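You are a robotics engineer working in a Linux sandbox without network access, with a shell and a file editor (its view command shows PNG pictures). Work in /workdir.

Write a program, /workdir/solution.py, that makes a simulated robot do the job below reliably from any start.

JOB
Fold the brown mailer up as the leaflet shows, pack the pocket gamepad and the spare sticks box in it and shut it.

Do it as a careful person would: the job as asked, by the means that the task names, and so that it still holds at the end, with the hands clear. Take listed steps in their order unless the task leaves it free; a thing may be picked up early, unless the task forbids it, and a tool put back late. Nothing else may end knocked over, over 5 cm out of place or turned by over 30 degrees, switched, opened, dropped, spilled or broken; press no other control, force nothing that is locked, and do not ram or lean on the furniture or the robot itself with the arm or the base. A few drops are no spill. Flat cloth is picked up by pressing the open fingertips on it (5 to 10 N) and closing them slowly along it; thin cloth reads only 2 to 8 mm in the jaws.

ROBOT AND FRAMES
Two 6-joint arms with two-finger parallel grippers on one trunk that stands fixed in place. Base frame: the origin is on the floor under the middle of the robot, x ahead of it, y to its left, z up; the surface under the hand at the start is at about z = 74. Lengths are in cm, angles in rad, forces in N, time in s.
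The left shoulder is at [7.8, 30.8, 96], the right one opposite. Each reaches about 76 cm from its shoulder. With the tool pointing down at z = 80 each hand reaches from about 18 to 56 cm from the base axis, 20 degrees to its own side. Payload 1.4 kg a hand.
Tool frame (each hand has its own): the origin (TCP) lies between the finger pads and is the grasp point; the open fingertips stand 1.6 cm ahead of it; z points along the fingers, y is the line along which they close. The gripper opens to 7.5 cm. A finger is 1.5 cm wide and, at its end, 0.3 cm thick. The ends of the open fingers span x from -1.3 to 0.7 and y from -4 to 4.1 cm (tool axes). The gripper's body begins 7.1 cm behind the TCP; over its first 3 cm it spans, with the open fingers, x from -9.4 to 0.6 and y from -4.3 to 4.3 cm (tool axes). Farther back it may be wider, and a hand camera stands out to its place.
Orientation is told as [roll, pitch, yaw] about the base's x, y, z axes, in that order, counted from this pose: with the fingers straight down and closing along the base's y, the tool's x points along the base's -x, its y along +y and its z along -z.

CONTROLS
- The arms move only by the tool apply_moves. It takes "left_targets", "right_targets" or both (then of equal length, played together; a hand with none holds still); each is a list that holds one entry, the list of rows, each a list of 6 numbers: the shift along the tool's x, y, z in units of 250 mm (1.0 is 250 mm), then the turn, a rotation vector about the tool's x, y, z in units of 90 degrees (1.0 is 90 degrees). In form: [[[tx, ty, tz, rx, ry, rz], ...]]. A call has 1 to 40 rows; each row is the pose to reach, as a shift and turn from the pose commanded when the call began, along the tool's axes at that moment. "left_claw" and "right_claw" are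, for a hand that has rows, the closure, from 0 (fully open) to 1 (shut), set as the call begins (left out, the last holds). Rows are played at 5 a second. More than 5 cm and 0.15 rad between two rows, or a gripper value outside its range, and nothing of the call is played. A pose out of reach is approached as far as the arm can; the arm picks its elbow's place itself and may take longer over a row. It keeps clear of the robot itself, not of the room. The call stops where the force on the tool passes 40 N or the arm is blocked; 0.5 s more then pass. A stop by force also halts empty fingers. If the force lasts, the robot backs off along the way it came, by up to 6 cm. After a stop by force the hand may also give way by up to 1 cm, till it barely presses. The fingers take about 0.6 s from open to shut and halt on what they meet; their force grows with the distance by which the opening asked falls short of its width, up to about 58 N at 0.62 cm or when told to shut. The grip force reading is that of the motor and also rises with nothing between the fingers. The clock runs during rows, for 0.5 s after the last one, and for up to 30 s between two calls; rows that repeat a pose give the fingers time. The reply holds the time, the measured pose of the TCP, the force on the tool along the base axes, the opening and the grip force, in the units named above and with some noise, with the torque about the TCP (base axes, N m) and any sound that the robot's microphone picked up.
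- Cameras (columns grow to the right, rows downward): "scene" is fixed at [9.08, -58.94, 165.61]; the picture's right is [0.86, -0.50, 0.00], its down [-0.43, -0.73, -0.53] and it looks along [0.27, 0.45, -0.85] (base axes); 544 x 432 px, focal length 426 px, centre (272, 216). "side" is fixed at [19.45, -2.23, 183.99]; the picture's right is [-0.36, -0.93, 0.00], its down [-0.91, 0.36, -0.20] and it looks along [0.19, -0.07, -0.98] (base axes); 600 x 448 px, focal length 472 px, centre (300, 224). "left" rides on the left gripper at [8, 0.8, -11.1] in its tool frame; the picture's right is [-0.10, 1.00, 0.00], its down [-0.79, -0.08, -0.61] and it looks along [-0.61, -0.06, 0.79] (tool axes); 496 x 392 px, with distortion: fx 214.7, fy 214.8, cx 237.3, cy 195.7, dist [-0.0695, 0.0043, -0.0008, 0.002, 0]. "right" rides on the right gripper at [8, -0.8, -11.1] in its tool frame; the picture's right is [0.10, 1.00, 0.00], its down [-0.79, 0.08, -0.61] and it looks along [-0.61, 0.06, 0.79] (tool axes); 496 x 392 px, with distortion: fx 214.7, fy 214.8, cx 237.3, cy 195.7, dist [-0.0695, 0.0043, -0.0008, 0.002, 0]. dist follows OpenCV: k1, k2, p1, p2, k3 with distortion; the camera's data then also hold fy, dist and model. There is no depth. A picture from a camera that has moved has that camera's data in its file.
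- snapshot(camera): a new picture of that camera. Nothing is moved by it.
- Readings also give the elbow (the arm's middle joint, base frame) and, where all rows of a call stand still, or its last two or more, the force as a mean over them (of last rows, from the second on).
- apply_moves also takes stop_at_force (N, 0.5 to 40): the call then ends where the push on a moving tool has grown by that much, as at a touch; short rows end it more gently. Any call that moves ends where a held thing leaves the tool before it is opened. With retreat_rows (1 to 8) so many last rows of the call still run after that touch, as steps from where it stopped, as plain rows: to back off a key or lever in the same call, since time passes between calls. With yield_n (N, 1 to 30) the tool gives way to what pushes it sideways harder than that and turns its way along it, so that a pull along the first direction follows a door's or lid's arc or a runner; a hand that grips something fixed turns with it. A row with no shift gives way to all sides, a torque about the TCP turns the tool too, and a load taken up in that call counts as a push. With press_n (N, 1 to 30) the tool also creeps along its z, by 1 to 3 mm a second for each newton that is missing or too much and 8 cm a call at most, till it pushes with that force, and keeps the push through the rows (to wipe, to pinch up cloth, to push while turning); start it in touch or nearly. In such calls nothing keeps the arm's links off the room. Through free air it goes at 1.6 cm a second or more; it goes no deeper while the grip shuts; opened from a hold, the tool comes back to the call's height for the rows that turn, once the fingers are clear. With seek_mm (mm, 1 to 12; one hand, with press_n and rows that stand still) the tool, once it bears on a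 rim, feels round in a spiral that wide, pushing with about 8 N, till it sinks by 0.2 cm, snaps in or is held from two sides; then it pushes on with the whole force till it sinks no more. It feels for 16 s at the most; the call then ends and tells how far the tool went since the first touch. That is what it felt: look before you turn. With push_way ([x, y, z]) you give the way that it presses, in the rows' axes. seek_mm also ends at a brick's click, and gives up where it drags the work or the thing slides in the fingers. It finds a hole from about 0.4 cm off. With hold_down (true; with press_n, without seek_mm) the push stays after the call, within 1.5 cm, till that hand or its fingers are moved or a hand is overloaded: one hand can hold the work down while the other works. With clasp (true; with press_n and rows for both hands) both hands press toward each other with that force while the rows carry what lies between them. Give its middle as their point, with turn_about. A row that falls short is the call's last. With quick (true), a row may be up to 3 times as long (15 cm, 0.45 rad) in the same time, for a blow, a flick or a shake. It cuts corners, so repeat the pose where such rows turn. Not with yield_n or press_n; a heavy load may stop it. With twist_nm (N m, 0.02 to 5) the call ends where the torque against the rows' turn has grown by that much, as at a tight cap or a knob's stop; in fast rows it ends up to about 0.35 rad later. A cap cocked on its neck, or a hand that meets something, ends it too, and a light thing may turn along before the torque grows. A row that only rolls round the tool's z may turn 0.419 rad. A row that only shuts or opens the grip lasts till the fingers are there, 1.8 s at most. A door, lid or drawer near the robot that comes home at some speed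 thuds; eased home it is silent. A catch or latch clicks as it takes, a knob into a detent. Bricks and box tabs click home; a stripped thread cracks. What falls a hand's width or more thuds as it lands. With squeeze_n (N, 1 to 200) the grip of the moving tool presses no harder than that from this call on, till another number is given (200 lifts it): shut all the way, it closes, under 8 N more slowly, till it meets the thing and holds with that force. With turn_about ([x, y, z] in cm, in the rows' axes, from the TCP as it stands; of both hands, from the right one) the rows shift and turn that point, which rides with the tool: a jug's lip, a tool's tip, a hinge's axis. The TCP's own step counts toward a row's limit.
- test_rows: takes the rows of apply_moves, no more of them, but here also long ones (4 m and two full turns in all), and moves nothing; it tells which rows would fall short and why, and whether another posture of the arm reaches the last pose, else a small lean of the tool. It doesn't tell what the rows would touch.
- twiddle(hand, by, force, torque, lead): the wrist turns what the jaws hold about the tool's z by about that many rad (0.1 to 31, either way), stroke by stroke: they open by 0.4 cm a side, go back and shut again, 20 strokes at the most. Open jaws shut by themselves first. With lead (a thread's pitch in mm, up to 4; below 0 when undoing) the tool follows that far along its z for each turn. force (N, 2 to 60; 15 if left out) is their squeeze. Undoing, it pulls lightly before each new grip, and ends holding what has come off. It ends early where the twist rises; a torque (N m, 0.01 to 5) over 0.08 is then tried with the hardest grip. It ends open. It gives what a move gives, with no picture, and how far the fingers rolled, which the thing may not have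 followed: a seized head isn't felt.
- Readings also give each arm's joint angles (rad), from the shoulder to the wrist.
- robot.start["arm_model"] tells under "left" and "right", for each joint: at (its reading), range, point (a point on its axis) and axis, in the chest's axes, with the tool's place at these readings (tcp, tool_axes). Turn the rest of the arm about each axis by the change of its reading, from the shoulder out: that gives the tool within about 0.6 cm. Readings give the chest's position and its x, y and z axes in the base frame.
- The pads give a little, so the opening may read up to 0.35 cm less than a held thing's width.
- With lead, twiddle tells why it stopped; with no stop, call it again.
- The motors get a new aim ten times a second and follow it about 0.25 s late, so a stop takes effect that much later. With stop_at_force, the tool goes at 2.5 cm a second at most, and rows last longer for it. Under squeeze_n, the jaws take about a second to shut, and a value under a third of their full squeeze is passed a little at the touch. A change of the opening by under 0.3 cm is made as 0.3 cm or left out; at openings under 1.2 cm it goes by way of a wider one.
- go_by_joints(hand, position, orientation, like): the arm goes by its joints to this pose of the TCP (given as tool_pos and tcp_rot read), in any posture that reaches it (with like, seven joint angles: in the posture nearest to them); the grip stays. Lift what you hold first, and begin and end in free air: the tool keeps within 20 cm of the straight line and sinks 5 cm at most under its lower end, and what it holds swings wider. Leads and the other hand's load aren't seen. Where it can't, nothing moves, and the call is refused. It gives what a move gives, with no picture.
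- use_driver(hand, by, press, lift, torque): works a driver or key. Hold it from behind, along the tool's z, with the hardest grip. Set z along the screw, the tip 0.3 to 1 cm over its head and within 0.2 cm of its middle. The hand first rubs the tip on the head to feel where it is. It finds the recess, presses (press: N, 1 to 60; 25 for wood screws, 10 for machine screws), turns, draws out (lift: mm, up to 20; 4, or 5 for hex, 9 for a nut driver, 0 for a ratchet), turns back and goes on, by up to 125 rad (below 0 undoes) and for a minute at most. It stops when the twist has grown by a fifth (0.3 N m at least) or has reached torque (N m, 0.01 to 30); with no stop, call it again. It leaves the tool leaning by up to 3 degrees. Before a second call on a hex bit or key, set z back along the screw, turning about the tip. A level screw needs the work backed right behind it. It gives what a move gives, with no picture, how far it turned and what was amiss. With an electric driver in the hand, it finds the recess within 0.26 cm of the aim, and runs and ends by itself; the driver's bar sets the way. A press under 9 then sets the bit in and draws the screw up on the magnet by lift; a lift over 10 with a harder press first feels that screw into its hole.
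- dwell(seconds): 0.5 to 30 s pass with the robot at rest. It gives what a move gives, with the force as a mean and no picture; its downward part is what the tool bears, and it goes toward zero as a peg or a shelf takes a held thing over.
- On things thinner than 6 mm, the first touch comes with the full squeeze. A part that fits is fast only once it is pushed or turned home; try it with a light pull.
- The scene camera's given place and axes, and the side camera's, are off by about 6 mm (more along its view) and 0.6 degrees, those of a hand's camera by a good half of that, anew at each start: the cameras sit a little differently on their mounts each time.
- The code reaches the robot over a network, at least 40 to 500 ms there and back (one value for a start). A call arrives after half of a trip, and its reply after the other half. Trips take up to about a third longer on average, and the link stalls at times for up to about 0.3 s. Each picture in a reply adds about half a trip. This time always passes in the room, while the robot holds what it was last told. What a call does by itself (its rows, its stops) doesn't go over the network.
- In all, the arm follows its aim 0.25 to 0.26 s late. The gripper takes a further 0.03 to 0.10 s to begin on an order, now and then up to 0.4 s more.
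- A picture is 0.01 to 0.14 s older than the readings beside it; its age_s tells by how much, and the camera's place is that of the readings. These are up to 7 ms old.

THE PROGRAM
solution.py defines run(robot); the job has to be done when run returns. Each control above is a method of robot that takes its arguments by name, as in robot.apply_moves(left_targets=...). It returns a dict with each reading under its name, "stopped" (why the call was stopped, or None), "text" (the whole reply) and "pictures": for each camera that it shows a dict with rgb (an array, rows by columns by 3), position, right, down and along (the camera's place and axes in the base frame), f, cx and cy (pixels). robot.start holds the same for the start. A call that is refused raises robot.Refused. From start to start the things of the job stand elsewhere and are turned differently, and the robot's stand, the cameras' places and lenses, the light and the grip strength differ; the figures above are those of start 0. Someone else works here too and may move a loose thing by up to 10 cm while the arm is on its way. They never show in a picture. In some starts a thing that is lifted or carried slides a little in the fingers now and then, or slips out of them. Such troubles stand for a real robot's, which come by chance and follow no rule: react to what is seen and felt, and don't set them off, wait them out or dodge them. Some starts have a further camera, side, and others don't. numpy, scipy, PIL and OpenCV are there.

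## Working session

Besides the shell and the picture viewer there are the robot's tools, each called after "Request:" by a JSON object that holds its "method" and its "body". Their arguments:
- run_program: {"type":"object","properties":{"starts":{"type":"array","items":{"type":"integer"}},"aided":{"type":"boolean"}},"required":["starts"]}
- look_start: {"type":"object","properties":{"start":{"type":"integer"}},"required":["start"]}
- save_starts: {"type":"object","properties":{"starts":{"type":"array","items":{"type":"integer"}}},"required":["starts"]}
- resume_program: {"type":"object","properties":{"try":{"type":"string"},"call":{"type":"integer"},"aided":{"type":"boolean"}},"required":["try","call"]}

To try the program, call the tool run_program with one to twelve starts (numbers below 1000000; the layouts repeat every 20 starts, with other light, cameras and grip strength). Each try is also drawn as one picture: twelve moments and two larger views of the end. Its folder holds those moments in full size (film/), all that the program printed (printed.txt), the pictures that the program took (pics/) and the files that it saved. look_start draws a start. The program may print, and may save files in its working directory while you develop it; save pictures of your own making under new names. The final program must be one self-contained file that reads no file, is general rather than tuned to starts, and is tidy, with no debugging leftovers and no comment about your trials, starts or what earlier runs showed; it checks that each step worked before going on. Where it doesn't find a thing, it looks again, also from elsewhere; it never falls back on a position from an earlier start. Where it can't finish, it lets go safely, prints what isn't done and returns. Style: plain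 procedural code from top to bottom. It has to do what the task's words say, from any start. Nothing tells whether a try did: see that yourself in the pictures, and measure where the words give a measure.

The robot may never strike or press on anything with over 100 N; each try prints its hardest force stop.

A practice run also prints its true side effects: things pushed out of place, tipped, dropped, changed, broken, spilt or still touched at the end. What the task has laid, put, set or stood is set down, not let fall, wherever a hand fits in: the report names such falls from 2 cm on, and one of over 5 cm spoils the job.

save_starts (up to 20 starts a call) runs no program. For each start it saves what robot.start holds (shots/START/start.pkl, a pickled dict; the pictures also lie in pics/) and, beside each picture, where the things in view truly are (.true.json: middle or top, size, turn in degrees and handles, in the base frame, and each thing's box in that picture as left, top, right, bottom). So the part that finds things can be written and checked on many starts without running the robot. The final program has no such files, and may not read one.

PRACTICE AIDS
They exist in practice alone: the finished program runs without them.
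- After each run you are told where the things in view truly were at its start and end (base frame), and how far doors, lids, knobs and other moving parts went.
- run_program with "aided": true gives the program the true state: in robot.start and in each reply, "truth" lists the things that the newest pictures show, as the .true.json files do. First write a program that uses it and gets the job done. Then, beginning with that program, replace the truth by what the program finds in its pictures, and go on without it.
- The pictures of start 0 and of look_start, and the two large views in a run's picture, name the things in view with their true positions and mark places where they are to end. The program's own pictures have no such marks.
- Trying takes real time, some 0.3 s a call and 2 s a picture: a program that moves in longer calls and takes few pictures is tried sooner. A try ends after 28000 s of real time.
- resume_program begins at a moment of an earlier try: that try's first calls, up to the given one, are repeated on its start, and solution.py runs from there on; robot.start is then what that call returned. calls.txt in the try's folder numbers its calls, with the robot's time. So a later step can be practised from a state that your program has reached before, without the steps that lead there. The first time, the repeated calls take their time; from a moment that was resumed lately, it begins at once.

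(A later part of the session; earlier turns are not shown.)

```bash
cd /workdir; sed -n 1,340p src/job.py
```

```text
def other(hand):
    return HANDS[hand == "left"]


def shifted(w, dz=0.0, push=None, step=None):
    """The same waypoint higher up, or with another push or pace."""
    w = w + np.r_[0, 0, dz, np.zeros(8)]
    w[6:9] = w[6:9] if push is None else push
    w[9] = w[9] if step is None else step
    return w


def backed(w, distance):
    """The same waypoint, drawn back along the fingers."""
    w = shifted(w, 0, 0, 2.5)
    w[:3] -= distance * tool(w)[:3, 2]
    return w


def aside(hand, tip, yaw, lean):
    """A waypoint in the free air on a hand's side of the mailer."""
    return spot(tip, yaw, lean, step=4, side=SIDE[hand], frame=np.clip(S["box"], [34, -8, -10], [40, 8, 10]))


def beside(hand, like=None):
    """The place high beside the mailer where a hand waits, looks and turns, with the hand turned as in the waypoint like."""
    w = aside(hand, (-2, 23, 15), 0, (-8, 17))
    if like is not None:
        w[3:6] = like[3], *(0.5 * (like[4:6] + w[4:6]))
    return w


def travel(goals, claws={}):
    """Take free hands to waypoints. A hand that has far to turn does so beside the mailer."""
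    paths = {}
    for h, w in goals.items():
        now = S["goal"][h]
        paths[h] = [beside(h, now), beside(h), beside(h, w), w] if abs(now[3] - w[3]) > 35 else [w]
        paths[h] = [shifted(p, 0, 0, 4) for p in paths[h]]
        S["trim"][h] = np.zeros(3)
    move(paths, claws)


def press_on(spots, claws={}, height=5.0):
    """Come down on the card from above and then push as the waypoints say."""
    move({h: [shifted(w, height, 0, 4), shifted(w, 0.9, 0, 2.5)] for h, w in spots.items()}, claws)
    for h in spots:
        trim(h)
    move({h: [shifted(w, -0.45, 0, 0.35), w] for h, w in spots.items()})


def settled(hand):
    """The hand's goal, moved to where its fingers stand, so that they drag nothing along as the push ends."""
    return S["goal"][hand] + np.r_[0.8 * off_goal(hand)[:2], np.zeros(9)]


def lift_off(hands, height=5.0):
    move({h: [shifted(settled(h), 0, 0), shifted(settled(h), height, 0, 2.5)] for h in hands})


def let_go(hand, back=5.0, width=7.5):
    """Stop pushing, open the fingers and draw them back along their length."""
    w = settled(hand)
    if np.any(w[6:9]):
        move({hand: [shifted(w, 0, (0, 0, -2))]}, {hand: claw(opening(hand) + 0.35)})
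    move({hand: [shifted(w, 0, 0)] * 2}, {hand: claw(width)}, squeeze_n=200)
    move({hand: [backed(w, back)]})
    S["trim"][hand] = np.zeros(3)


def calibrate():
    """Find the flat blank, and learn from pictures of it in many postures where the hands and their cameras truly are."""
    for lookout in ((30, 17, 21), (36, 23, 21), (29, 13, 17), (33, 19, 19)):
        for h in sorted(HANDS, key=lambda h: SIDE[h] * S["goal"][h][1]):
            jump(h, spot(lookout, side=SIDE[h], frame=(0, 0, 0)))
        views = [dict(v, weight=0.5) for v in photos(HANDS)]
        S["box"], score = best_match(views, "card", CARD, BLANK, range(-76, 77, 4), 3)
        if score < 0.4:
            continue
        frame = np.clip(S["box"], [30, -5, -8], [34, 5, 8])
        for h in HANDS:
            jump(other(h), spot((0, 30, 17), side=-SIDE[h], frame=frame))
            for posture in [((2, 6, 12), 0, (0, 0)), ((-3, 2, 8), -50, (-16, -18)), ((0, 6, 8), -80, (-4, 25)), ((10, 3, 7), -25, (-20, 30)),
                            ((3, 12, 7), -27, (25, 15)), ((-2, 12, 6), 20, (-10, 28)), ((2, 0, 9), 70, (0, 5))]:
                jump(h, spot(*posture, side=SIDE[h], frame=frame))
                views.append(dict(photos([h])[0], weight=1.0))
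        for h in HANDS[::-1]:
            jump(h, beside(h))
        views += [dict(v, weight=0.5) for v in photos(HANDS)]
        for v in views:
            v["seen"], v["count"] = flat_fit(v, inv(eye(v)) @ flat_pose(*S["box"]))
        good = [v for v in views if v["count"] > 80]
        if all(sum(v["hand"] == h for v in good) >= 7 for h in HANDS) and fit_arms(good, S["box"]).max() < 2.5:
            S["views"] = views
            return map_table(views)
    raise GiveUp("the flat mailer wasn't found")


def look(creases=()):
    """Find the mailer's place and the angles of these creases with the free hands' cameras; from elsewhere too, if need be."""
    hands = [h for h in HANDS if h != S["holder"]]
    creases = sorted({*creases, *(["lid"] if S["angles"]["outerL"] > 70 else ["back", "front"])})
    S["views"] = []
    for lookout in (((-2, 23, 15), 0, (-8, 17)), ((4, 25, 17), -30, (0, 15))):
        travel({h: aside(h, *lookout) for h in hands})
        S["views"] += photos(hands)
        if find_mailer(S["views"], creases) > 0.8:
            return
        creases = CREASES
    raise GiveUp("the mailer can't be made out")


def locate(name):
    """Where a thing lies on the table. If the last pictures don't show it, the hands look round."""
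    place = find_thing(name, S["views"])
    for lookout in (((10, 26, 15), 0, (-8, 0)), ((8, 30, 12), -30, (0, -5)), ((-2, 32, 17), 0, (0, 0))):
        if place is None:
            travel({h: aside(h, *lookout) for h in HANDS})
            S["views"] = photos(HANDS)
            place = find_thing(name, S["views"])
    if place is None:
        raise GiveUp("the %s wasn't found" % name)
    return place


def grasp(hand, place):
    """The waypoint for taking a thing at (x, y, yaw): the way round that suits the arm, leaning no more than its reach needs."""
    inward = (6, 30 * SIDE[hand]) - place[:2]
    for lean in range(0, 31, 3):
        for yaw in sorted(place[2] % 180 - [0, 180], key=lambda yaw: abs(yaw + 30 * SIDE[hand])):
            w = np.r_[place[:2], TABLE + 0.45 + lean / 60, yaw, lean * inward / np.linalg.norm(inward), 0, 0, 0, 2.5, 0]
            goal = tool(shifted(w, 5))
            if np.abs(true_pose(hand, joints_for(hand, goal)[0]) - goal).max() < 0.1:
                return w
    raise Failed("the %s hand can't reach %s" % (hand, place[:2].round()))


def holds(hand, name):
    return abs(opening(hand) - THINGS[name]["width"]) < 0.45


def take(name):
    """Pick a thing up by its long sides, once a close look shows that it lies where the hand has gone. Tells the hand."""
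    place = locate(name)
    hand = HANDS[int(place[1] < S["box"][1])]
    travel({other(hand): beside(other(hand))})
    down = grasp(hand, place)
    way = [aside(hand, (4, 28, 11), SIDE[hand] * w[3], (0, 0)) for w in (S["goal"][hand], down)]
    move({hand: way + [shifted(down, 7, step=4)]}, {hand: 0}, squeeze_n=200)
    for _ in range(4):
        move({hand: [shifted(down, 4)]})
        place = find_thing(name, photos([hand]), place)
        if place is None:
            raise Failed("the %s has gone" % name)
        aimed, down = down, grasp(hand, place)
        if np.linalg.norm((down - aimed)[:2]) < 1.5 and abs(down[3] - aimed[3]) < 12:
            break
    trim(hand)
    move({hand: [shifted(down, 2.5), shifted(down, 1, step=1.0), shifted(down, step=0.5)]})
    if off_goal(hand)[2] > 0.8:
        raise Failed("a finger came down on the %s" % name)
    move({hand: [down] * 4}, {hand: 1}, squeeze_n=15)
    if not holds(hand, name):
        raise Failed("the %s isn't in the hand" % name)
    S["taken"] = hand, name, down
    move({hand: [shifted(down, 1.5, step=1.0)]}, again=0)
    return hand


def set_down(hand, w):
    """Lower the held thing till the fingertips are at the waypoint, and let it go if it has got there."""
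    name = S["taken"][1]
    move({hand: [backed(w, 1.5)]}, again=0)
    trim(hand, (1, 1, 0))
    move({hand: [shifted(w, 0, 0, 0.6), shifted(w, 0, (0, 0, -2))]}, again=0)
    if off_goal(hand)[2] > 1.2 or not holds(hand, name):
        raise Failed("the %s didn't get to its place" % name)
    S["taken"] = None
    move({hand: [shifted(w, 0, 0)] * 2}, {hand: claw(THINGS[name]["width"] + 0.6)}, squeeze_n=200)
    move({hand: [shifted(backed(w, 2.5), step=1.0), backed(w, 9)]})


def better_place(name, busy):
    """A place (x, y, yaw) nearby with more room for a thing that is in the way; None if it isn't, or there is none."""
    places = {n: locate(n) for n in THINGS}
    shapes = {n: footprint([THINGS[n]["outline"]], places[n]) for n in THINGS}
    others = (S["mat"] & ~S["free"] & ~widened(shapes[name], 3)) | shapes[[n for n in THINGS if n != name][0]]
    here = distance_to(busy)[shapes[name]].min() - 2.2
    if here > -1:
        return None
    room = np.min([distance_to(busy) - 2.2, distance_to(others) - 2.2, distance_to(~S["mat"]) - 0.5], 0)
    side = np.sign(places[name][1] - S["box"][1])
    reach = np.linalg.norm(GRID - (6, 30 * side), axis=-1)
    toil = 0.03 * np.linalg.norm(GRID - places[name][:2], axis=-1) + 0.15 * np.maximum(abs(reach - 35) - 11, 0) + 9 * (side * GRID[..., 1] < 5)
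    found = []
    for turn in range(-90, 90, 15):
        kernel = footprint([THINGS[name]["outline"]], np.array([0, 0, places[name][2] + turn]), 0, np.full(2, -7), (29, 29))
        least = cv2.erode(np.minimum(room, 0.5), np.uint8(kernel))
        cell = np.unravel_index(np.argmax(least - toil), toil.shape)
        found.append((least[cell] - toil[cell] - abs(turn) / 400, least[cell], *GRID[cell], places[name][2] + turn))
    return np.array(max(found)[2:]) if max(found)[1] > here + 0.7 else None


def park(name, busy):
    place = better_place(name, busy)
    hand = take(name)
    set_down(hand, grasp(hand, place))


def put_in(name, floor):
    """Set a thing down lengthwise in the middle of the mailer, at this height. The hand leans away from the upright lid."""
    hand = take(name)
    down = spot((1.2, 0.7, floor + 1.0), -90, (-13, 0), side=SIDE[hand])
    way = [aside(hand, (4, 28, 9), SIDE[hand] * S["goal"][hand][3], (0, 0)), aside(hand, (-2, 25, 9), -90, (-10, 0))]
    move({hand: [shifted(S["goal"][hand], 6, 0, 2.5)] + [shifted(w, step=3) for w in way] + [backed(down, 8 - floor)]}, again=0)
    trim(hand)
    set_down(hand, down)


def packed(name, floor):
    """Whether the last pictures show a thing in the mailer."""
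    place = find_thing(name, S["views"], S["box"], floor)
    return place is not None and np.all(abs(carry(inv(flat_pose(*S["box"])), (*place[:2], 0))[:2]) < (4, 7))


def slide(target, force=7.0):
    """Press a finger on each side of the mailer and draw it to (x, y, yaw), harder and harder till it is there."""
    def on(hand, frame, push=(0, 0, 0)):
        w = spot((2.0, 12.5, 0.3), step=1.5, side=SIDE[hand], frame=frame)
        w[3:9] = np.r_[-60 * SIDE[hand], 0, 8 * SIDE[hand], push]
        return w

    def tips():
        return np.array([carry(where(h), TIP)[:2] for h in HANDS])

    travel({h: shifted(on(h, S["box"]), 7) for h in HANDS}, {h: 1 for h in HANDS})
    press_on({h: on(h, S["box"], (0, 0, -force)) for h in HANDS})
    first, start = tips(), S["box"]
    slack = {h: off_goal(h)[:2] for h in HANDS}
    for drag in (0.75, 0.9, 1.05, 1.2, 1.4):
        now = S["box"]
        paths = {h: [] for h in HANDS}
        for h in HANDS:
            for t in (0, 0.25, 0.5, 0.75, 1):
                way = on(h, now + (t + 0.1) * (target - now))[:2] - on(h, now + t * (target - now))[:2]
                w = on(h, now + t * (target - now), np.r_[drag * force * way / max(np.linalg.norm(way), 0.05), -force])
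                paths[h].append(w + np.r_[slack[h], np.zeros(9)])
        move(paths, rest=1)
        turn = np.degrees(np.angle(complex(*(tips()[0] - tips()[1])) / complex(*(first[0] - first[1]))))
        S["box"] = np.r_[tips().mean(0) + rot("z", turn)[:2, :2] @ (start[:2] - first.mean(0)), start[2] + turn]
        if np.all(np.abs(S["box"] - target) < [0.5, 0.9, 1.8]):
            break
    move({h: [shifted(settled(h), 0, (0, 0, -force))] for h in HANDS})
    lift_off(HANDS)


def crack(hand, edge, out, top):
    """Stand one finger on the card and catch a flap's edge with the other, then tip the hand by top degrees, and the flap
    with it. edge is a place on the flap's edge, and out is 1 or -1 as that edge looks along x."""
    foot = np.array(edge) - (7.05 * out, 0)

    def astride(tilt, width=7.45, inward=0.0, share=1.0):
        c, s = dirs(tilt)
        part = (1 - share) * width
        return spot((foot[0] + part * c * out, foot[1], 0.22 - part * s), -90, (out * tilt, 0), (-inward * out, 0, -21),
                    finger=out * (part - width / 2), side=SIDE[hand])

    def tips():
        T = inv(flat_pose(*S["box"])) @ where(hand)
        return sorted(carry(T, [TIP + [0, s * opening(hand) / 2, 0] for s in (1, -1)]) * [1, SIDE[hand], 1], key=lambda p: p[0] * out)

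    tilt = 1.6
    travel({hand: shifted(astride(tilt, share=0.85), 7)}, {hand: 0})
    press_on({hand: astride(tilt, share=0.85)})
    for _ in range(3):
        inner, outer = tips()
        high = outer[2] - inner[2] + 0.26
        if abs(high) < 0.06:
            break
        tilt += 10 * high
        move({hand: [astride(tilt, share=0.85)]})
    move({hand: [astride(tilt, 7.1, 1.5, 0.85)]}, {hand: 1}, rest=3, squeeze_n=8)
    width = opening(hand)
    if width > 6.2:
        foot[0] = tips()[0][0] - S["trim"][hand][0]
        angles = np.r_[-1:3, 3.5, 5, 7, 9:top + 1:3]
        move({hand: [astride(tilt + 1.5, width, 2, 0.7)] * 2 + [astride(tilt, width, 6, 0.9)] + [astride(-a, width, 6) for a in angles]},
             {hand: 1}, squeeze_n=10)
    let_go(hand)


def behind_flap(angle, length, depth, along=0.0, torque=0.0):
    """For a fingertip that pushes a flap up from behind, depth below its edge: its way out from the crease and its height,
    and the same two parts of its push. along is the push toward the crease that keeps the edge on the finger."""
    c, s = dirs(angle)
    if angle <= 90:
        out, up = length * c + 0.45, length * s + 0.15 - depth
    else:
        out, up = (length - depth) * c + 0.35 * s, (length - depth) * s + 0.15 - 0.15 * c
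    across = torque / (length - depth * (angle > 70))
    return out, max(up, 0.35), -along * c - across * s, -along * s + across * c


def raise_back(hand, top, seconds):
    """Get a finger behind a wing of the lid and swing the back wall up to this angle, while the other hand holds the floor down."""
    def at(angle, along=0.0, torque=0.0, clear=0.0, step=2.5):
        out, up, push_out, push_up = behind_flap(angle, 16.4, 1.9, along, torque)
        far = np.clip(S["box"][0] + out - 42, 0, 12) * np.clip((angle - 15) / 25, 0, 1)
        return spot((5.66 + out + clear, 9.75, up), np.interp(angle, [10, 100, 170], [80, 65, 50]),
                    (np.interp(angle, [10, 100], [3, 8]) - 1.6 * far, 3), (push_out, 0, push_up), step, side=SIDE[hand])

    def pushing(angle, torque=20, step=2.5):
        return at(angle, np.interp(angle, [20, 45, 60, 90], [3.5, 2.2, 1.5, 0]), torque, step=step)

    holder, start, rest = other(hand), S["angles"]["back"] - 0.5, 0.6 * top - 12
    hold = (spot((-1, 8.8, 0.3), -94, (-6, 40), (0, 0, -14), side=SIDE[holder]) if top < 120 else
            spot((0, 18, 0.3), -90, (0, 38), (0, 0, -18), side=SIDE[holder]))
    travel({holder: shifted(hold, 9), hand: spot((4, 20, 17), 75, side=SIDE[hand])}, {holder: 1, hand: 1})
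    press_on({holder: hold})
    move({hand: [shifted(at(start, clear=1.3), 7), shifted(at(start, clear=1.3), 2.5)]})
    trim(hand)
    move({hand: [at(start, clear=1.3, step=1.0), at(start, step=0.6)]})
    move({hand: [pushing(start, 0), pushing(start + 5, step=0.6), pushing(start + 12, step=1.2)]})
    move({hand: [pushing(a) for a in np.linspace(start + 12, top, int((top - start) / 9))[1:]]})
    S["reply"] = S["robot"].dwell(seconds=seconds)
    easing = [at(a, 0, 20 * (a - rest) / (top - rest)) for a in np.linspace(top, rest, 8)[1:]]
    move({hand: easing + [at(rest, clear=1.0), shifted(at(rest, clear=1.0), 5)]})
    lift_off([holder])


def raise_front(hand):
    """Get a finger behind the front wall and bend it far over, while the other hand holds the floor down."""
    def at(angle, along=0.0, torque=0.0, clear=0.0, step=2.0):
        out, up, push_out, push_up = behind_flap(angle, 6.3, 1.8, along, torque)
        return spot((-5.86 - out - clear, 2.6, up + 0.3), -90, (0, 32), (-push_out, 0, push_up), step, side=SIDE[hand])

    holder, start = other(hand), S["angles"]["front"] - 1
    clear = {h: spot((x, 15, 10), -90, (0, 30), side=SIDE[h]) for h, x in ((holder, 0), (hand, -8))}
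```

```bash
cd /workdir; sed -n 341,670p src/job.py
```

```text
    travel(clear, {holder: 1, hand: 1})
    press_on({holder: spot((2.5, 4, 0.3), -90, (-3, 38), (0, 0, -16), side=SIDE[holder])})
    move({hand: [shifted(at(start, clear=1.0), 6), shifted(at(start, clear=1.0), 1.5)]})
    trim(hand)
    move({hand: [at(start, clear=1.0, step=0.7), at(start, step=0.5)]})
    course = [(22, 3.5, 6, 0.5), (35, 3, 12, 0.7), (50, 1.8, 18, 0.8), *[(a, 0, 19, 1.2) for a in (70, 90, 110, 125)], (142, 0, 24, 1.2)]
    move({hand: [at(start, 3.5 * (start < 45))] + [at(a, along, torque, step=step) for a, along, torque, step in course if a > start]})
    move({hand: [at(152, 0, 48, step=1.2)]}, rest=15)
    move({hand: [at(145, 0, 22), at(125, 0, 11), at(105, 0, 4), at(88), at(80, clear=1.0), shifted(at(80, clear=1.0), 6)]})
    lift_off([holder], 9)
    travel(clear)


def on_lid(hand, lift=0.0, force=0.0, x=5.5):
    return spot((x, 7.8 + lift, 11.5 + 1.5 * lift), -90, (-1, 55 + 5 * lift), (0, 0, -force), 1.0, side=SIDE[hand])


def release():
    """The hand that holds the mailer lets go."""
    hand, S["holder"] = S["holder"], None
    if hand and S["held_by"] == "lid":
        let_go(hand, 10)
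    elif hand:
        w = shifted(settled(hand), 0, 0)
        move({hand: [w, backed(shifted(w, 0.7), 6)]})
    if hand:
        travel({hand: beside(hand, S["goal"][hand])})


def hold(hand, part):
    """Keep the mailer in place with this hand: by the edge of its upright lid, or by pressing a side wall's ridge down level."""
    if (S["holder"], S["held_by"]) == (hand, part):
        return
    if S["holder"]:
        release()
        look()
    if part == "lid":
        travel({hand: backed(on_lid(hand, x=7), 10)}, {hand: 0})
        trim(hand)
        move({hand: [shifted(on_lid(hand, x=7), step=2.5)]})
        move({hand: [on_lid(hand, x=6.0)]}, {hand: claw(2.5)})
        move({hand: [on_lid(hand)]}, {hand: 1}, rest=3, squeeze_n=200)
        if opening(hand) < 0.08:
            raise Failed("the lid isn't in the hand")
        move({hand: [on_lid(hand, force=5)]})
        S["angles"]["back"] = 90
    else:
        travel({hand: spot((-2.8, 12, 10), -90, (-4, 54), side=SIDE[hand])}, {hand: 1})
        press_on({hand: spot((-2.8, 9.05, 7.05), -90, (-4, 54), (0, 0, -15), side=SIDE[hand])}, height=1.5)
    S.update(holder=hand, held_by=part)
    look()


def fold_ear(hand, end):
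    """Swing the ear of the back wall (end 1) or of the front wall (end -1) far in, so that it comes to rest about square."""
    def at(angle, torque=0.0, clear=0.0):
        c, s = dirs(angle)
        off = clear + np.interp(angle, [0, 30], [1.0 + 0.3 * end, 0.65])
        lean = [np.interp(angle, [0, 90, 150], v) for v in (([-8, -18, -33], [32, 34, 33]) if end > 0 else ([-8, 0, 5], [25, 25, 24]))]
        return spot((end * (5.95 - 4.1 * s + off * c), 9.5 + 4.1 * c + off * s, 2.4), 72, lean,
                    np.array([-end * c, -s, 0]) * torque / 4.5, 2.0, side=SIDE[hand])

    start = at(-8 + 8 * end, clear=1.2)
    travel({hand: start + np.r_[rot("z", S["box"][2]) @ (0, 4 * SIDE[hand], 3), np.zeros(8)]}, {hand: 1})
    move({hand: [start]})
    trim(hand)
    move({hand: [at(0), at(20, 4)] + [at(a, 4.5) for a in (40, 60, 80, 100, 118, 135)] + [at(152, 5)]}, rest=15)
    move({hand: [at(135, 3.5), at(115, 2), at(95, 0.5), at(80, clear=0.5), at(75, clear=2.0), spot((-2, 19, 7), 72, (-5, 25), side=SIDE[hand])]})


def fold_ears(hand):
    hold(other(hand), "lid")
    for wall, end in (("back", 1), ("front", -1)):
        if S["angles"][wall + hand[0].upper()] < 70:
            fold_ear(hand, end)


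def right_front(hand):
    """Tip the front wall inward, so that it comes to rest as upright as it can."""
    at = lambda x, z, push=0, step=2.5: spot((x, 8, z), 0, (-15, 10), (push, 0, 0), step, side=SIDE[hand])
    travel({hand: at(-10.5, 10)}, {hand: 1})
    move({hand: [at(-10.5, 4.5), at(-6.6, 4.5, 1.5, 1.0)]}, rest=2)
    move({hand: [at(-10, 4.5), at(-10, 10), beside(hand)]})


def at_side(hand, y, z, lean, push=(0, 0), step=1.5, width=0.0):
    """A waypoint for the inner finger of a hand that works on its side wall."""
    return spot((-3.0, y, z), 0, (np.interp(y, [13, 18], [-16, -8]), lean), (0, *push), step, -width / 2, SIDE[hand])


def raise_side(hand):
    """The hand on the lid tips the mailer, so that this one gets under the side flap, raises it and bends it over."""
    at = lambda *a, **k: at_side(hand, *a, **k)

    def raising(angle, width=0.0):
        c, s = dirs(angle)
        r = np.interp(angle, [0, 35, 90], [11.6, 10.0, 9.6])
        return at(9.82 + r * c, 0.3 + r * s, np.interp(angle, [10, 70], [48, 25]), (-0.8 * s, 0.8 * c), width=width)

    holder = other(hand)
    travel({hand: at(25, 8, 40)}, {hand: 1})
    move({hand: [at(25, 4, 48, step=2.5), at(25, 2, 48)], holder: [on_lid(holder), on_lid(holder, 1)]})
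    trim(hand)
    move({hand: [at(24.5, 1.2, 48), at(21.6, 1.2, 48), raising(12)]})
    move({holder: [on_lid(holder), on_lid(holder, 0, 9)], hand: [raising(16), raising(22)]})
    S["box"] = S["box"] + rot("z", S["box"][2]) @ (0, 0.6 * SIDE[holder], 0)  # it comes down a little nearer to the holding hand
    move({hand: [raising(a) for a in (35, 50, 62, 72)]})
    move({hand: [raising(74, 2.6)]}, {hand: claw(2.6)})
    move({hand: [raising(76, 5.2)]}, {hand: claw(5.2)})
    trim(hand, (1, 0, 1))
    move({hand: [raising(85, 5.2), at(8.7, 9.6, 25, (-2.4, -1), 1.2, 5.2), at(7.0, 8.9, 25, (-1.7, -2), 1.0, 5.2),
                 at(6.0, 7.5, 25, (-0.5, -3), 1.0, 5.2)]})


def gather_side(hand):
    """Catch a side flap that has sprung open again."""
    at = lambda *a: at_side(hand, *a, width=5.2)
    travel({hand: at(14.5, 10, 45)}, {hand: claw(5.2)})
    trim(hand)
    move({hand: [at(13.5, 7.6, 45), at(9, 8.1, 42, (-1, 0)), at(6.6, 8.0, 35, (-2, 0), 1.0), at(6.0, 7.5, 25, (-1, -3), 1.0)]})


def latch_side(hand):
    """Roll the inner wall down, pinch it over the ears and draw it down till its tabs click into the floor. The inner finger
    pushes close to the ridge, since the tabs only reach the slots if the ridge's outer crease is bent right over."""
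    at = lambda *a: at_side(hand, *a)
    S["clicks"] = 0
    move({hand: [at(6.9, 6.9, 25, (0, -3), 0.6, 3.9)]}, {hand: claw(3.9)})
    move({hand: [at(7.8, 6.7, 25, (0, -4), 0.6, 2.7)]}, {hand: claw(2.7)})
    move({hand: [at(7.7, 5.5, 22, (0, -6), 0.4, 2.7), at(7.6, 4.3, 12, (0, -4), 0.6, 2.7), at(7.6, 2.8, 0, (0, -2), 0.6, 2.7)]})
    move({hand: [at(9.45, 2.8, 0)]}, {hand: 1}, rest=4, squeeze_n=200)
    for squeeze, push in ((8, 8), (8, 12), (12, 16)):
        move({hand: [at(9.45, 2.8, 0, (0, -push))]}, {hand: 1}, rest=2, squeeze_n=squeeze)
        if S["clicks"] or tip_at(hand)[2] < 1.2:
            break
    let_go(hand, 7, 3.0)


def fold_side(hand):
    hold(other(hand), "lid")
    if S["angles"]["outer" + hand[0].upper()] > 25:
        gather_side(hand)
    else:
        if S["angles"]["outer" + other(hand)[0].upper()] < 25:
            right_front(hand)
        raise_side(hand)
    latch_side(hand)


def on_flap(hand, lid, crease, turn, reach, lean, push=(0, 0, 0), step=2.0):
    """A waypoint for holding one of the lid's flaps, in the lid's own axes: crease is a point of the flap's crease, turn the
    flap's rotation about it, and reach the way from there to the fingertips. lid is the lid's angle."""
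    R = rot("y", -lid)
    yaw, lean = turn_and_lean(R @ turn @ attitude(-90, (0, lean)))
    return spot([5.66, 0, 6.44] + R @ (crease + turn @ reach), yaw, lean, R @ push, step, side=SIDE[hand])


def fold_wing(hand):
    """Take a wing by its faces and turn it about its crease. Then, with one finger behind the lid, the other presses it nearly
    flat: it springs back to about square."""
    held = lambda angle: on_flap(hand, -6, (0, 8.67, 6.6), rot("z", angle), (0, 2.9, 0), 55)
    at = lambda x, y: on_flap(hand, -4, (x, y, 6.6), np.eye(3), (0, 0, 0), 60, step=1.2)
    hold(other(hand), "ridge")
    if S["angles"]["wing" + hand[0].upper()] < 35:
        travel({hand: backed(held(0), 6)}, {hand: claw(5)})
        trim(hand)
        move({hand: [held(0)]})
        move({hand: [held(0)] * 3}, {hand: 1}, squeeze_n=200)
        move({hand: [held(a) for a in np.linspace(0, 126, 13)[1:]]}, rest=2)
        move({hand: [held(a) for a in (114, 102, 90, 78)]})
        let_go(hand, 6, 2.5)
        move({hand: [backed(held(a), 7) for a in (50, 25)]})
    travel({hand: backed(at(-1.3, 11.5), 3)}, {hand: claw(5)})
    move({hand: [at(-1.3, 11.5)]})
    trim(hand)
    move({hand: [at(-1.3, 7.2)]})
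    move({hand: [at(-1.6, 6.0)]}, {hand: claw(3.5)})
    move({hand: [at(-0.45, 4.8)]}, {hand: claw(1.2)}, rest=8)
    move({hand: [at(-1.3, 7.2)]}, {hand: claw(4.4)})
    move({hand: [at(-1.3, 11), backed(at(-1.3, 11), 4)]})


def fold_tuck(hand):
    """Take the tuck by its faces and bend it over; the lid leans back with that."""
    at = lambda lid, angle, push=0: on_flap(hand, lid, (0, 1.5, 11), rot("y", -angle), (0, 0, 2.3), 22, (push, 0, -push))
    hold(other(hand), "ridge")
    travel({hand: spot((7.6, 13, 20.3), -90, (-4, 22), side=SIDE[hand])}, {hand: 0})
    trim(hand)
    move({hand: [shifted(at(-11, 15), 0.7), at(-11, 15)]})
    move({hand: [at(-11, 15, 0.5)] * 3}, {hand: 1}, squeeze_n=200)
    move({hand: [at(-16, 29, 1.3), at(-21, 43, 2), at(-26, 58, 2.3)]})
    move({hand: [at(-31, 74, 2.3), at(-35, 90, 2.5), at(-39, 103, 2.5), at(-43, 115, 2.5)]}, rest=2)
    move({hand: [at(-37, 98, 1.5), at(-31, 81, 0.7), at(-25, 64)]})
    let_go(hand, 6, 3.5)
    move({hand: [spot((4, 14, 22), -90, (-15, 10), side=SIDE[hand])]})


def shut_lid(hand):
    """Take the lid and the tuck between the fingers like a roof, squeeze it till the tuck will pass the front wall, and turn
    it about the lid's crease. The finger on the lid then presses it home."""
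    def at(lid, tuck, lean, width, inward=0.0, step=1.2):
        tip = rot("y", -lid) @ ([0, 0, 11] + rot("y", -tuck) @ [0.15, 0, 3.6])
        way = tip / np.linalg.norm(tip)
        return spot([5.66, 3.5, 6.44] + tip + rot("y", lean) @ [width / 2, 0, 0], -90, (lean, 0),
                    -inward * way + 0.8 * (lid > -10) * rot("y", -90) @ way, step, side=SIDE[hand])

    def on_top(lid, lean, width, force):
        tip = rot("y", -lid) @ [0.15, 0, 7.5]
        return spot([5.66, 3.5, 6.44] + tip - rot("y", lean) @ [width / 2, 0, 0], -90, (lean, 0),
                    rot("y", -lid) @ [-force, 0, 0], 1.2, side=SIDE[hand])

    hold(other(hand), "ridge")
    travel({hand: spot((5, 14, 22), -90, (-15, 10), side=SIDE[hand])}, {hand: claw(4.8)})
    move({hand: [shifted(at(-19, 60, -18, 4.8, step=3), 2)]})
    trim(hand)
    move({hand: [at(-19, 60, -18, 4.8), at(-6, 74, -5, 4.8, 1.0), at(8, 88, 6, 4.8, 2.2)]})
    move({hand: [at(17, 101, 9, 4.8, 3.2), at(24, 107, 9, 4.8, 3.5)]})
    trim(hand)
    move({hand: [at(24, 112, 9, 4.0, 2.5)]}, {hand: claw(4.0)})
    release()
    for lid in (38, 50, 60, 69):
        trim(hand)
        move({hand: [at(lid, 112, 33 - lid, 4.0, 0.6)]})
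    move({hand: [on_top(71, -12, 4.7, 2.5)]}, {hand: claw(4.7)})
    move({hand: [on_top(78, 3, 5.8, 3), on_top(91, 12, 5.8, 5), on_top(92, 12, 5.8, 9)]}, {hand: claw(5.8)}, rest=8)
    lift_off([hand])


def withdraw():
    """Put back what is being carried, let go of the card, and take the hands back beside the mailer, the holding one last."""
    hands = sorted(HANDS, key=lambda h: h == S["holder"])
    S["holder"] = None
    for h in hands:
        with contextlib.suppress(Failed, S["robot"].Refused):
            if S["taken"] and S["taken"][0] == h and holds(*S["taken"][:2]):
                down = S["taken"][2]
                way = [aside(h, (x, 27, 9), SIDE[h] * w[3], (0, 0)) for x, w in ((-2, S["goal"][h]), (4, down))]
                move({h: [shifted(S["goal"][h], TABLE + 9 - S["goal"][h][2]), *way, shifted(down, 7)]}, again=0)
                set_down(h, down)
        with contextlib.suppress(Failed, S["robot"].Refused):
            if np.linalg.norm((S["goal"][h] - beside(h))[:3]) > 3:
                let_go(h, 7, opening(h) + 1.5)
                travel({h: beside(h)})
        with contextlib.suppress(Failed, S["robot"].Refused):
            jump(h, beside(h))
    S["taken"] = None


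def repeat(what, done, step, *args, rests={}):
    """Do a step and look at the outcome till done tells that it has worked. rests are the angles that it should leave."""
    for _ in range(6):
        if done():
            return
        try:
            step(*args)
            S["angles"].update(rests)
        except (Failed, S["robot"].Refused) as why:
            print("%s: %s; trying again" % (what, why))
            withdraw()
        look(rests)
    if not done():
        raise GiveUp("couldn't " + what)


def fold(what, rests, slack, step, *args):
    """Repeat a step till these creases are seen to rest no more than slack short of their angles."""
    repeat(what, lambda: all(S["angles"][n] > angle - slack for n, angle in rests.items()), step, *args, rests=rests)


def bring_to(target):
    repeat("slide the mailer within reach", lambda: np.all(abs(S["box"] - target) < [1.0, 1.5, 3.0]), slide, target)


def choose_places():
    """Where the blank should lie while its lid is raised, where it is folded, and the part of the table that this needs."""
    def area(x0, x1, y):
        return [(x0, -y), (x1, -y), (x1, y), (x0, y)]

    y = np.clip(0.6 * GRID[S["mat"]][:, 1].mean() - 1, -5, 5)
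    room = [x for x in np.arange(27, 31.1, 0.5) if S["table"][footprint([PANELS["tuck"][3]], np.array([x, y, 0]))].all()]
    near, work = np.array([max(room, default=27), y, 0]), np.array([37.5, y, 0])
    busy = footprint([area(-6, 6, 23.5), area(-6, 0, 28), area(-10, 12, 17)], work) | footprint([area(20, 25, 13)], near)
    for t in np.linspace(0, 1, 12):
        busy |= footprint(BLANK, S["box"] + t * (near - S["box"])) | footprint([area(-6, 6, 23.5)], near + t * (work - near))
    return near, work, busy


def do_job():
    calibrate()
    near, work, busy = choose_places()
    for name in THINGS:
        repeat("move the %s out of the way" % name, lambda: better_place(name, busy) is None, park, name, busy)

    lead = HANDS[int(work[1] < 0)]
    bring_to(near)
    fold("lift the back wall", dict(back=9.5), 4, crack, lead, (11.62, 11.3), 1, 33)
    fold("raise the lid", dict(back=43), 12, raise_back, lead, 100, 1)
    bring_to(work)
    fold("lift the front wall", dict(front=14), 5, crack, lead, (-11.95, 5), -1, 42)
    fold("fold the front wall up", dict(front=84), 8, raise_front, lead)
    fold("fold the back wall up", dict(back=80), 8, raise_back, lead, 147, 10)
    for hand, k in (("right", "R"), ("left", "L")):
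        fold("fold the %s ears in" % hand, {"back" + k: 87, "front" + k: 87}, 17, fold_ears, hand)
    for hand, k in (("left", "L"), ("right", "R")):
        fold("latch the %s side wall" % hand, {"outer" + k: 90, "top" + k: 90, "inner" + k: 90}, 12, fold_side, hand)

    repeat("let go of the lid", lambda: not S["holder"], release)
    floor = CARD
    for name, thing in THINGS.items():
        repeat("pack the " + name, lambda: packed(name, floor), put_in, name, floor)
        floor += thing["height"]

    for hand, k in (("left", "L"), ("right", "R")):
        fold("fold the lid's %s wing" % hand, {"wing" + k: 92}, 14, fold_wing, hand)
    fold("fold the tuck", dict(tuck=59, lid=-17), 20, fold_tuck, "right")
    fold("shut the lid", dict(lid=91, tuck=90), 6, shut_lid, "right")


def run(robot):
    begin(robot)
    try:
        do_job()
        print("The mailer is folded, packed and shut.")
    except (GiveUp, Failed, robot.Refused) as why:
        withdraw()
        print("The job isn't done:", why)
```

```bash
cd /workdir; cat src/dbg.py; cat t/x2.py; cat off.py; cat mock.py
```

```text
import pickle, base64, zlib, sys
np.set_printoptions(precision=2, suppress=True, linewidth=200)
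SHORT = {"front wall": "front", "back wall": "back", "lid": "lid", "tuck flap": "tuck"}
for _n, _k in (("left", "L"), ("right", "R")):
    SHORT.update({_n + " " + a: b + _k for a, b in {"front ear": "front", "back ear": "back", "outer wall": "outer", "wall top": "top", "inner wall": "inner", "lid wing": "wing"}.items()})
D = dict(box=None, angles={}, things={}, snaps=0, stage=0, said={}, file=None, what="", lastbox=None, fixes=0)


def fm(v, n=1):
    return "(" + ",".join("%.*f" % (n, x) for x in v) + ")"


def log(*a):
    if D["file"] is None:
        D["file"] = open("log.txt", "w", buffering=1)
    print(*a, file=D["file"])


def truth_of(r):
    ang, box = {}, None
    for t in r.get("truth") or []:
        if t["name"] == "brown mailer":
            box = np.r_[t["centre"], (t["yaw"] + 270) % 360 - 180, t["tilt"]]
        elif t["name"][13:] in SHORT and "now" in t:
            ang[SHORT[t["name"][13:]]] = t["now"]
    return box, ang


def note_truth(r):
    box, ang = truth_of(r)
    D["fresh"] = ang
    D["angles"] = {**D["angles"], **ang}
    if box is not None:
        D["box"] = box
    for t in r.get("truth") or []:
        name = {"pocket gamepad": "gamepad", "spare sticks box": "sticks box"}.get(t["name"])
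        if name:
            D["things"] = {**D["things"], name: np.array([*t["centre"], t["yaw"], t["tilt"]])}


def state():
    return {k: v for k, v in S.items() if k not in ("robot", "reply", "views")}


def callers(n=2):
    f, who = sys._getframe(2), []
    while f is not None and len(who) < n:
        if f.f_code.co_name not in ("send", "move", "wrapped", "<listcomp>", "<lambda>", "_send", "repeat", "fold"):
            who.append("%s:%d" % (f.f_code.co_name, f.f_lineno))
        f = f.f_back
    return "<".join(who)


def tell(tag, hands):
    r = S["reply"]
    note_truth(r)
    ch = {k: v for k, v in D["angles"].items() if abs(v - D["said"].get(k, 0)) > 1.4}
    D["said"].update(ch)
    moved = ""
    if D["box"] is not None:
        b = D["box"]
        if D["lastbox"] is None or np.any(abs(b - D["lastbox"]) > [0.25, 0.25, 9, 1.0, 1.5]):
            moved = "BOX%s err%s" % (fm(b[[0, 1, 3, 4]]), fm(S["box"] - b[[0, 1, 3]]))
            D["lastbox"] = b
    for k, v in D["things"].items():
        if np.linalg.norm((v - D["said"].get(k, 0))[:3]) > 0.5:
            moved += " %s%s" % (k[:3].upper(), fm(v))
            D["said"][k] = v
    log("%d %.0f %s" % (S["robot"]._n - 1, r["time_s"], tag), moved, " ".join("%s=%.0f" % kv for kv in sorted(ch.items())), "|",
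        *["%s%s off%s F%s%s" % (h[0], fm(tip_at(h)), fm(off_goal(h)), fm(r[h + "_contact_force"], 0), " w%.2f" % r[h + "_opening"]) for h in hands],
        *[l for l in r["text"].split("\n") if "sound" in l or "click" in l or "heard" in l or "out of reach" in l], r["stopped"] or "")


_send, _view_of, _find_mailer, _find_thing, _repeat, _calibrate, _choose, _run, _fit_arms = send, view_of, find_mailer, find_thing, repeat, calibrate, choose_places, run, fit_arms


def send(rows, claws, **options):
    why = _send(rows, claws, **options)
    tell(callers(), list(rows))
    return why


def photos(hands):
    S["reply"] = S["robot"].dwell(seconds=0.5)
    out = []
    for h in hands:
        r = S["robot"].snapshot(camera=h)
        note_truth(r)
        pickle.dump(dict(what=D["what"], who=callers(3), cam=h, pic=r["pictures"][h], q=joints(h), lean=leaning(h), box=D["box"], angles=D["angles"], fresh=D["fresh"], things=D["things"],
                         t=S["reply"]["time_s"], opening={h: opening(h) for h in HANDS}, S=state()), open("snap%03d.pkl" % D["snaps"], "wb"))
        out.append(dict(view_of(h, r["pictures"][h], joints(h), leaning(h), opening(h)), n=D["snaps"]))
        D["snaps"] += 1
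    return out


def find_mailer(views, names):
    share = _find_mailer(views, names)
    txt = "  LOOK %s share %.2f box %s" % ([v["n"] for v in views], share, fm(S["box"]))
    if D["box"] is None:
        log(txt, " ".join("%s=%.0f" % (n, S["angles"][n]) for n in names))
        return share
    e = S["box"] - D["box"][[0, 1, 3]]
    txt += " err " + fm(e, 2) + " " + " ".join("%s=%.0f/%.0f" % (n, S["angles"][n], D["angles"].get(n, -99)) for n in names)
    if SHADOW:
        if np.any(abs(e) > [0.4, 0.4, 2.0]):
            S["box"] = D["box"][[0, 1, 3]]
            txt += " FIXBOX"
        for n, a in D["angles"].items():
            if abs(S["angles"][n] - a) > (3 if n in ("back", "front") else 8):
                S["angles"][n] = a
                txt += " FIX" + n
        share = 1.0
    log(txt)
    return share


def find_thing(name, views, near=None, floor=0.0):
    place = _find_thing(name, views, near, floor)
    t = D["things"].get(name)
    txt = "  THING %s %s near=%s floor=%.1f -> %s" % (name, [v["n"] for v in views][-3:], near is not None, floor, None if place is None else fm(place))
    if t is not None:
        txt += " true " + fm(t)
        there = abs(t[2] - 74 - floor - 0.9) < 1.0 and (near is None or np.linalg.norm(t[:2] - near[:2]) < (8 if floor else 14))
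        if SHADOW and near is not None:
            if there and (place is None or np.linalg.norm(place[:2] - t[:2]) > 0.7):
                place, txt = t[[0, 1, 3]], txt + " FIXTHING"
            elif not there and place is not None:
                place, txt = None, txt + " FIXGHOST"
    log(txt)
    return place


def fit_arms(views, box):
    res = _fit_arms(views, box)
    log("  CAL", len(views), "residual %.2f" % res.max(), fm(S["box"], 2), None if D["box"] is None else fm(S["box"] - D["box"][[0, 1, 3]], 2))
    return res


def calibrate():
    if SAVED is None:
        _calibrate()


def choose_places():
    if "places" not in S:
        S["places"] = _choose()
        log("  PLACES", fm(S["places"][0]), fm(S["places"][1]))
    return S["places"]


def repeat(what, done, step, *args, rests={}):
    D["stage"] += 1
    D["what"] = what
    if D["stage"] < S.get("stage", 0):
        return
    if D["stage"] > STOP:
        raise GiveUp("stop")
    if "views" not in S:
        look()
    S["stage"] = D["stage"]
    pickle.dump(dict(state(), _n=S["robot"]._n - 1, opening={h: opening(h) for h in HANDS}), open("state_%d.pkl" % D["stage"], "wb"))
    log("STAGE", D["stage"], what, "call", S["robot"]._n - 1)
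    count = []
    _repeat(what, done, lambda *a: (count.append(1), log("  TRY", len(count)), step(*a)), *args, rests=rests)
    if len(count) > 1:
        print("stage", D["stage"], what, "took", len(count))


def run(robot):
    if SAVED is not None:
        globals()["begin"] = restore
    note_truth(robot.start)
    _run(robot)
    log("END", S["reply"]["time_s"])


def restore(robot):
    S.update(pickle.loads(zlib.decompress(base64.b64decode(SAVED))))
    S.update(robot=robot, reply=robot.dwell(seconds=0.5))


def mark(name):
    pickle.dump(dict(state(), _n=S["robot"]._n - 1, opening={h: opening(h) for h in HANDS}), open("state_%s.pkl" % name, "wb"))
    log("MARK", name, "call", S["robot"]._n - 1)


def do_job():
    hand = "left"
    right_front(hand)
    raise_side(hand)
    latch_side(hand)
    look()


def raise_side(hand):
    at = lambda *a, **k: at_side(hand, *a, **k)

    def raising(angle, width=0.0, r=None):
        c, s = dirs(angle)
        r = r or np.interp(angle, [0, 35, 90], [11.6, 10.0, 9.6])
        return at(9.82 + r * c, 0.3 + r * s, np.interp(angle, [10, 70], [48, 25]), (-0.8 * s, 0.8 * c), width=width)

    holder = other(hand)
    travel({hand: at(25, 8, 40)}, {hand: 1})
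    move({hand: [at(25, 4, 48, step=2.5), at(25, 2, 48)], holder: [on_lid(holder), on_lid(holder, 1)]})
    trim(hand)
    move({hand: [at(24.5, 1.2, 48), at(21.6, 1.2, 48), raising(12)]})
    move({holder: [on_lid(holder), on_lid(holder, 0, 9)], hand: [raising(16), raising(22)]})
    S["box"] = S["box"] + rot("z", S["box"][2]) @ (0, 0.6 * SIDE[holder], 0)
    move({hand: [raising(a) for a in (35, 50, 62)]})
    move({hand: [raising(64, 2.0, 9.0)]}, {hand: claw(2.0)})
    move({hand: [raising(66, 3.9, 8.0)]}, {hand: claw(3.9)})
    move({hand: [raising(78, 3.9, 7.9)]})
    trim(hand, (1, 0, 1))
    move({hand: [raising(86, 3.9, 7.9)]})
    mark("r")


def latch_side(hand):
    at = lambda *a: at_side(hand, *a)

    def arc(angle, r=1.8):
        c, s = dirs(angle)
        force = (8 + 0.04 * angle) / r
        return at(9.82 - r * s + 0.2 * c, 6.46 + r * c + 0.2 * s, 25, (-force * c - 1.5, -force * s), 0.6, 3.9)

    S["clicks"] = 0
    for a in (0, 20, 40, 60, 80, 100, 115):
        move({hand: [arc(a)]})
    move({hand: [at(7.9, 6.0, 25, (0, -7), 0.6, 2.7)]}, {hand: claw(2.7)})
    move({hand: [at(7.7, 5.5, 22, (0, -6), 0.4, 2.7), at(7.6, 4.3, 12, (0, -4), 0.6, 2.7), at(7.6, 2.8, 0, (0, -2), 0.6, 2.7)]})
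    move({hand: [at(9.45, 2.8, 0)]}, {hand: 1}, rest=4, squeeze_n=200)
    for squeeze, push in ((8, 8), (8, 12), (12, 16)):
        move({hand: [at(9.45, 2.8, 0, (0, -push))]}, {hand: 1}, rest=2, squeeze_n=squeeze)
        if S["clicks"] or tip_at(hand)[2] < 1.2:
            break
    let_go(hand, 7, 3.0)
import sys; sys.path.insert(0,'/workdir')
import pickle,glob,time,numpy as np,cv2
import solution as P
from solution import *
def snaps(run,start):
    d=glob.glob(f'/workdir/runs/{int(run):03d}_start{start}')[0]
    return [s for s in (pickle.load(open(f,'rb')) for f in sorted(glob.glob(d+'/snap*.pkl'))) if 'q' in s]
def starts(run): return sorted(int(d.split('start')[1]) for d in glob.glob(f'/workdir/runs/{int(run):03d}_start*'))
def use(s):
    S.clear(); S.update(pickle.loads(pickle.dumps(s['S']))); S['tint']={h:(t[0],t[-1]) for h,t in S['tint'].items()}; S['reply']={h+'_joint angles':np.insert(S['told'][h],2,0) for h in HANDS}
def view(s): return P._view_of(s['cam'],s['pic'],s['q'],s['lean'],s['opening'][s['cam']])
def mont(ims,cols,sc=1,out='/workdir/t/a.png'):
    ims=[cv2.resize(i,None,fx=sc,fy=sc,interpolation=cv2.INTER_AREA if sc<1 else cv2.INTER_CUBIC) for i in ims]
    while len(ims)%cols: ims.append(np.zeros_like(ims[0]))
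    cv2.imwrite(out,np.vstack([np.hstack(ims[i:i+cols]) for i in range(0,len(ims),cols)]))
import sys; sys.path.insert(0,'/workdir'); import plan
import os,pickle,numpy as np,io,contextlib,inspect,json,types
P=types.ModuleType('P'); src=''.join(open('/workdir/src/%s.py'%f).read() for f in ('arm','model','see','job')); open('/tmp/mocksol.py','w').write(src)
exec(compile(src,'/tmp/mocksol.py','exec'),P.__dict__); globals().update({k:v for k,v in P.__dict__.items() if k[0]!='_'})
N=int(sys.argv[1]); 
T={}
for c in ('side','scene'):
    for t in json.load(open(f'/workdir/shots/{N}/pics/000_{c}.true.json'))['things']: T[t['name']]=t
BOX=np.array([*T['brown mailer']['centre'][:2],T['brown mailer']['yaw']+90])
ITEMS={k:np.array([*T[n]['centre'][:2],T[n]['yaw']]) for k,n in (('gamepad','pocket gamepad'),('sticks box','spare sticks box'))}
INBOX=set()
ideal={h:[] for h in HANDS}
_jf=P.joints_for
def jf(h,T,q0=None):
    q,m=_jf(h,T,q0)
    if sys._getframe(1).f_code.co_name in('move','jump'): ideal[h].append(q)
    return q,m
P.joints_for=jf
def calibrate():
    S['box']=BOX.copy(); cx=np.mean([ITEMS[k][0] for k in ITEMS]); cy=np.mean([ITEMS[k][1] for k in ITEMS])*0.5+BOX[1]*0.5+2
    S['free']=(abs(GRID[...,0]-cx+5)<22)&(abs(GRID[...,1]-cy)<40); S['table']=S['mat']=S['free']; S['views']=[]
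    for h in HANDS: jump(h,beside(h))
P.calibrate=calibrate
_cp=P.choose_places
def cp():
    near,work,busy=_cp()
    if 'W' in os.environ: work=np.array([float(v) for v in os.environ['W'].split(',')]); near[1]=work[1]
    return near,work,busy
P.choose_places=cp
P.photos=lambda hands:[]
P.find_mailer=lambda v,n:1.0
P.find_thing=lambda name,v,near=None,floor=0:(ITEMS[name].copy() if (name in INBOX)==(floor>0) else None)
_sd=P.set_down
def set_down(hand,w):
    name=S['taken'][1]; _sd(hand,w); print('set',name,ITEMS[name],'->',w[[0,1,3]].round(1)); ITEMS[name]=w[[0,1,3]]
    if w[2]>74.6: INBOX.add(name)
P.set_down=set_down
_take=P.take
def take(name):
    P.MOCK_W=THINGS[name]['width']; h=_take(name); P.MOCK_W=7.0; return h
P.take=take
P.withdraw=lambda:(_ for _ in ()).throw(RuntimeError('withdraw'))
class Mock:
    class Refused(Exception): pass
    def __init__(s):
        s.r0=pickle.load(open('/workdir/shots/12/start.pkl','rb')); s._n=1; s.t=0
        s.q={h:np.array(s.r0[h+'_joint angles'])[JOINTS] for h in HANDS}; s.open={h:7.5 for h in HANDS}; s.trace=[]; s.real=[]
        s.now=dict(s.q); s.start=dict(s.r0); s.was={h:False for h in HANDS}
    def extra(s):
        f=sys._getframe(2); who=[]
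        while f and len(who)<3:
            if f.f_code.co_filename.endswith('mocksol.py') and f.f_code.co_name not in ('send','move','<listcomp>','repeat','fold','do_job','run'): who.append('%s:%d'%(f.f_code.co_name,f.f_lineno))
            f=f.f_back
        return dict(holder=S['holder'],box=np.array(S['box']),angles=dict(S['angles']),who='<'.join(who),items={k:v.copy() for k,v in ITEMS.items() if k not in INBOX and not (S['taken'] and S['taken'][1]==k)},pushing={h:np.linalg.norm(S['goal'][h][6:9])>0 or s.was[h] for h in HANDS})
    def reply(s):
        s.was={h:np.linalg.norm(S['goal'][h][6:9])>0 for h in HANDS}
        r=dict(s.r0); r.update(time_s=s.t,text='',stopped=None); s._n+=1; s.t+=0.3
        for h in HANDS: r[h+'_joint angles']=np.insert(s.now[h],2,0); r[h+'_opening']=s.open[h]
        return r
    def flush(s,ex):
        n=max(len(v) for v in ideal.values())
        for i in range(n):
            for h in HANDS:
                if i<len(ideal[h]): s.now[h]=ideal[h][i]
            s.real.append((s._n,dict(s.now),dict(s.open),ex))
        for h in HANDS: ideal[h].clear()
    def apply_moves(s,**a):
        rows={}; ex=s.extra()
        for h in HANDS:
            if h+'_claw' in a: s.open[h]=max(0.2,7.5*(1-a[h+"_claw"])) if a.get("squeeze_n",200)>100 or a[h+"_claw"]<1 else getattr(P,"MOCK_W",7.0) if 'latch' not in ex['who'] else 0.9
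            if h+'_targets' in a:
                T0=fk(h,s.q[h])[0]; rows[h]=[]; q=s.q[h]
                for r in a[h+'_targets'][0]:
                    q,m=ik(h,T0@pose(np.array(r[:3])*25,expm(np.array(r[3:])*np.pi/2)),q); rows[h].append(q)
        for i in range(len(next(iter(rows.values())))):
            for h in rows: s.q[h]=rows[h][i]
            s.t+=0.2; s.trace.append((s._n,dict(s.q),dict(s.open),ex))
        s.t+=0.5; s.flush(ex)
        return s.reply()
    def go_by_joints(s,hand,position,orientation,like):
        ex=s.extra(); s.q[hand]=np.array(like)[JOINTS]; s.t+=1.5; s.trace.append((s._n,dict(s.q),dict(s.open),ex)); s.flush(ex); return s.reply()
    def dwell(s,seconds): s.t+=seconds; return s.reply()
P.where=lambda h:true_pose(h,joints(h))
m=Mock(); P.begin(m)
try: P.do_job()
except Exception as e: print('EXC',repr(e),repr(e.__context__),m.real[-1][3]['who'])
print('layout',N,'mock: time %.0f calls %d'%(m.t,m._n))
import geo,lib0
lib0.S.update(S); cards={}; bad={}
def note(key,d,*w):
    if d<bad.get(key,(9,))[0]: bad[key]=(round(float(d),1),*map(str,w))
ONLY=sys.argv[2].split(',') if len(sys.argv)>2 else ['']
for (n,q,op,ex) in m.trace[::2]:
    if not any(o in ex['who'] for o in ONLY): continue
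    n=ex['who']; C={h:geo.cloud(h,q[h],op[h]) for h in HANDS}
    for h in HANDS:
        d,k=geo.trunk_gap(C[h])
        if d<1.4: note((n,h+' trunk'),d,k)
    d,a,b=geo.arm_gap(C['left'],C['right'])
    if d<1.5: note((n,'cmd arms'),d,a,b)
for n,q,op,ex in m.real:
    if not any(o in ex['who'] for o in ONLY): continue
    n=ex['who']; T={h:true_pose(h,q[h]) for h in HANDS}; C={h:geo.cloud(h,q[h],op[h],T[h]) for h in HANDS}
    key=(tuple(ex['box']),tuple(sorted(ex['angles'].items())))
    if key not in cards: lib0.S['box']=ex['box']; cards[key]=plan.card(ex['angles'])
    for h in HANDS:
        A=C[h]; z=carry(inv(T[h]),A[0])[:,2]; k=z<-1.2
        if n.split(':')[0] in ('travel','take','put_in','set_down','look','locate','hold'):
            if ex['pushing'][h] or ex['holder']==h or n.startswith('hold'): k=z<-6.5
            d,a,b=geo.arm_gap((A[0][k],A[1][k]),cards[key])
            if d<0.7: note((n,h+' card'),d,a,b)
        for name,pl in ex['items'].items():
            if 'take' in n or 'set_down' in n: continue
            p=carry(inv(flat_pose(*pl)),A[0]); L=6 if name=='gamepad' else 3.5
            d=np.linalg.norm(np.maximum(abs(p)-[L,2.5,2],0),axis=1)
            if d.min()<1: note((n,h+' '+name),d.min(),A[1][d.argmin()])
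        k=z<-3; i=np.argmin(A[0][k,2])
        if A[0][k,2][i]<75.0: note((n,h+' table'),A[0][k,2][i]-74,A[1][k][i])
for k,v in sorted(bad.items()): print('  NEAR',*k,*v)
```

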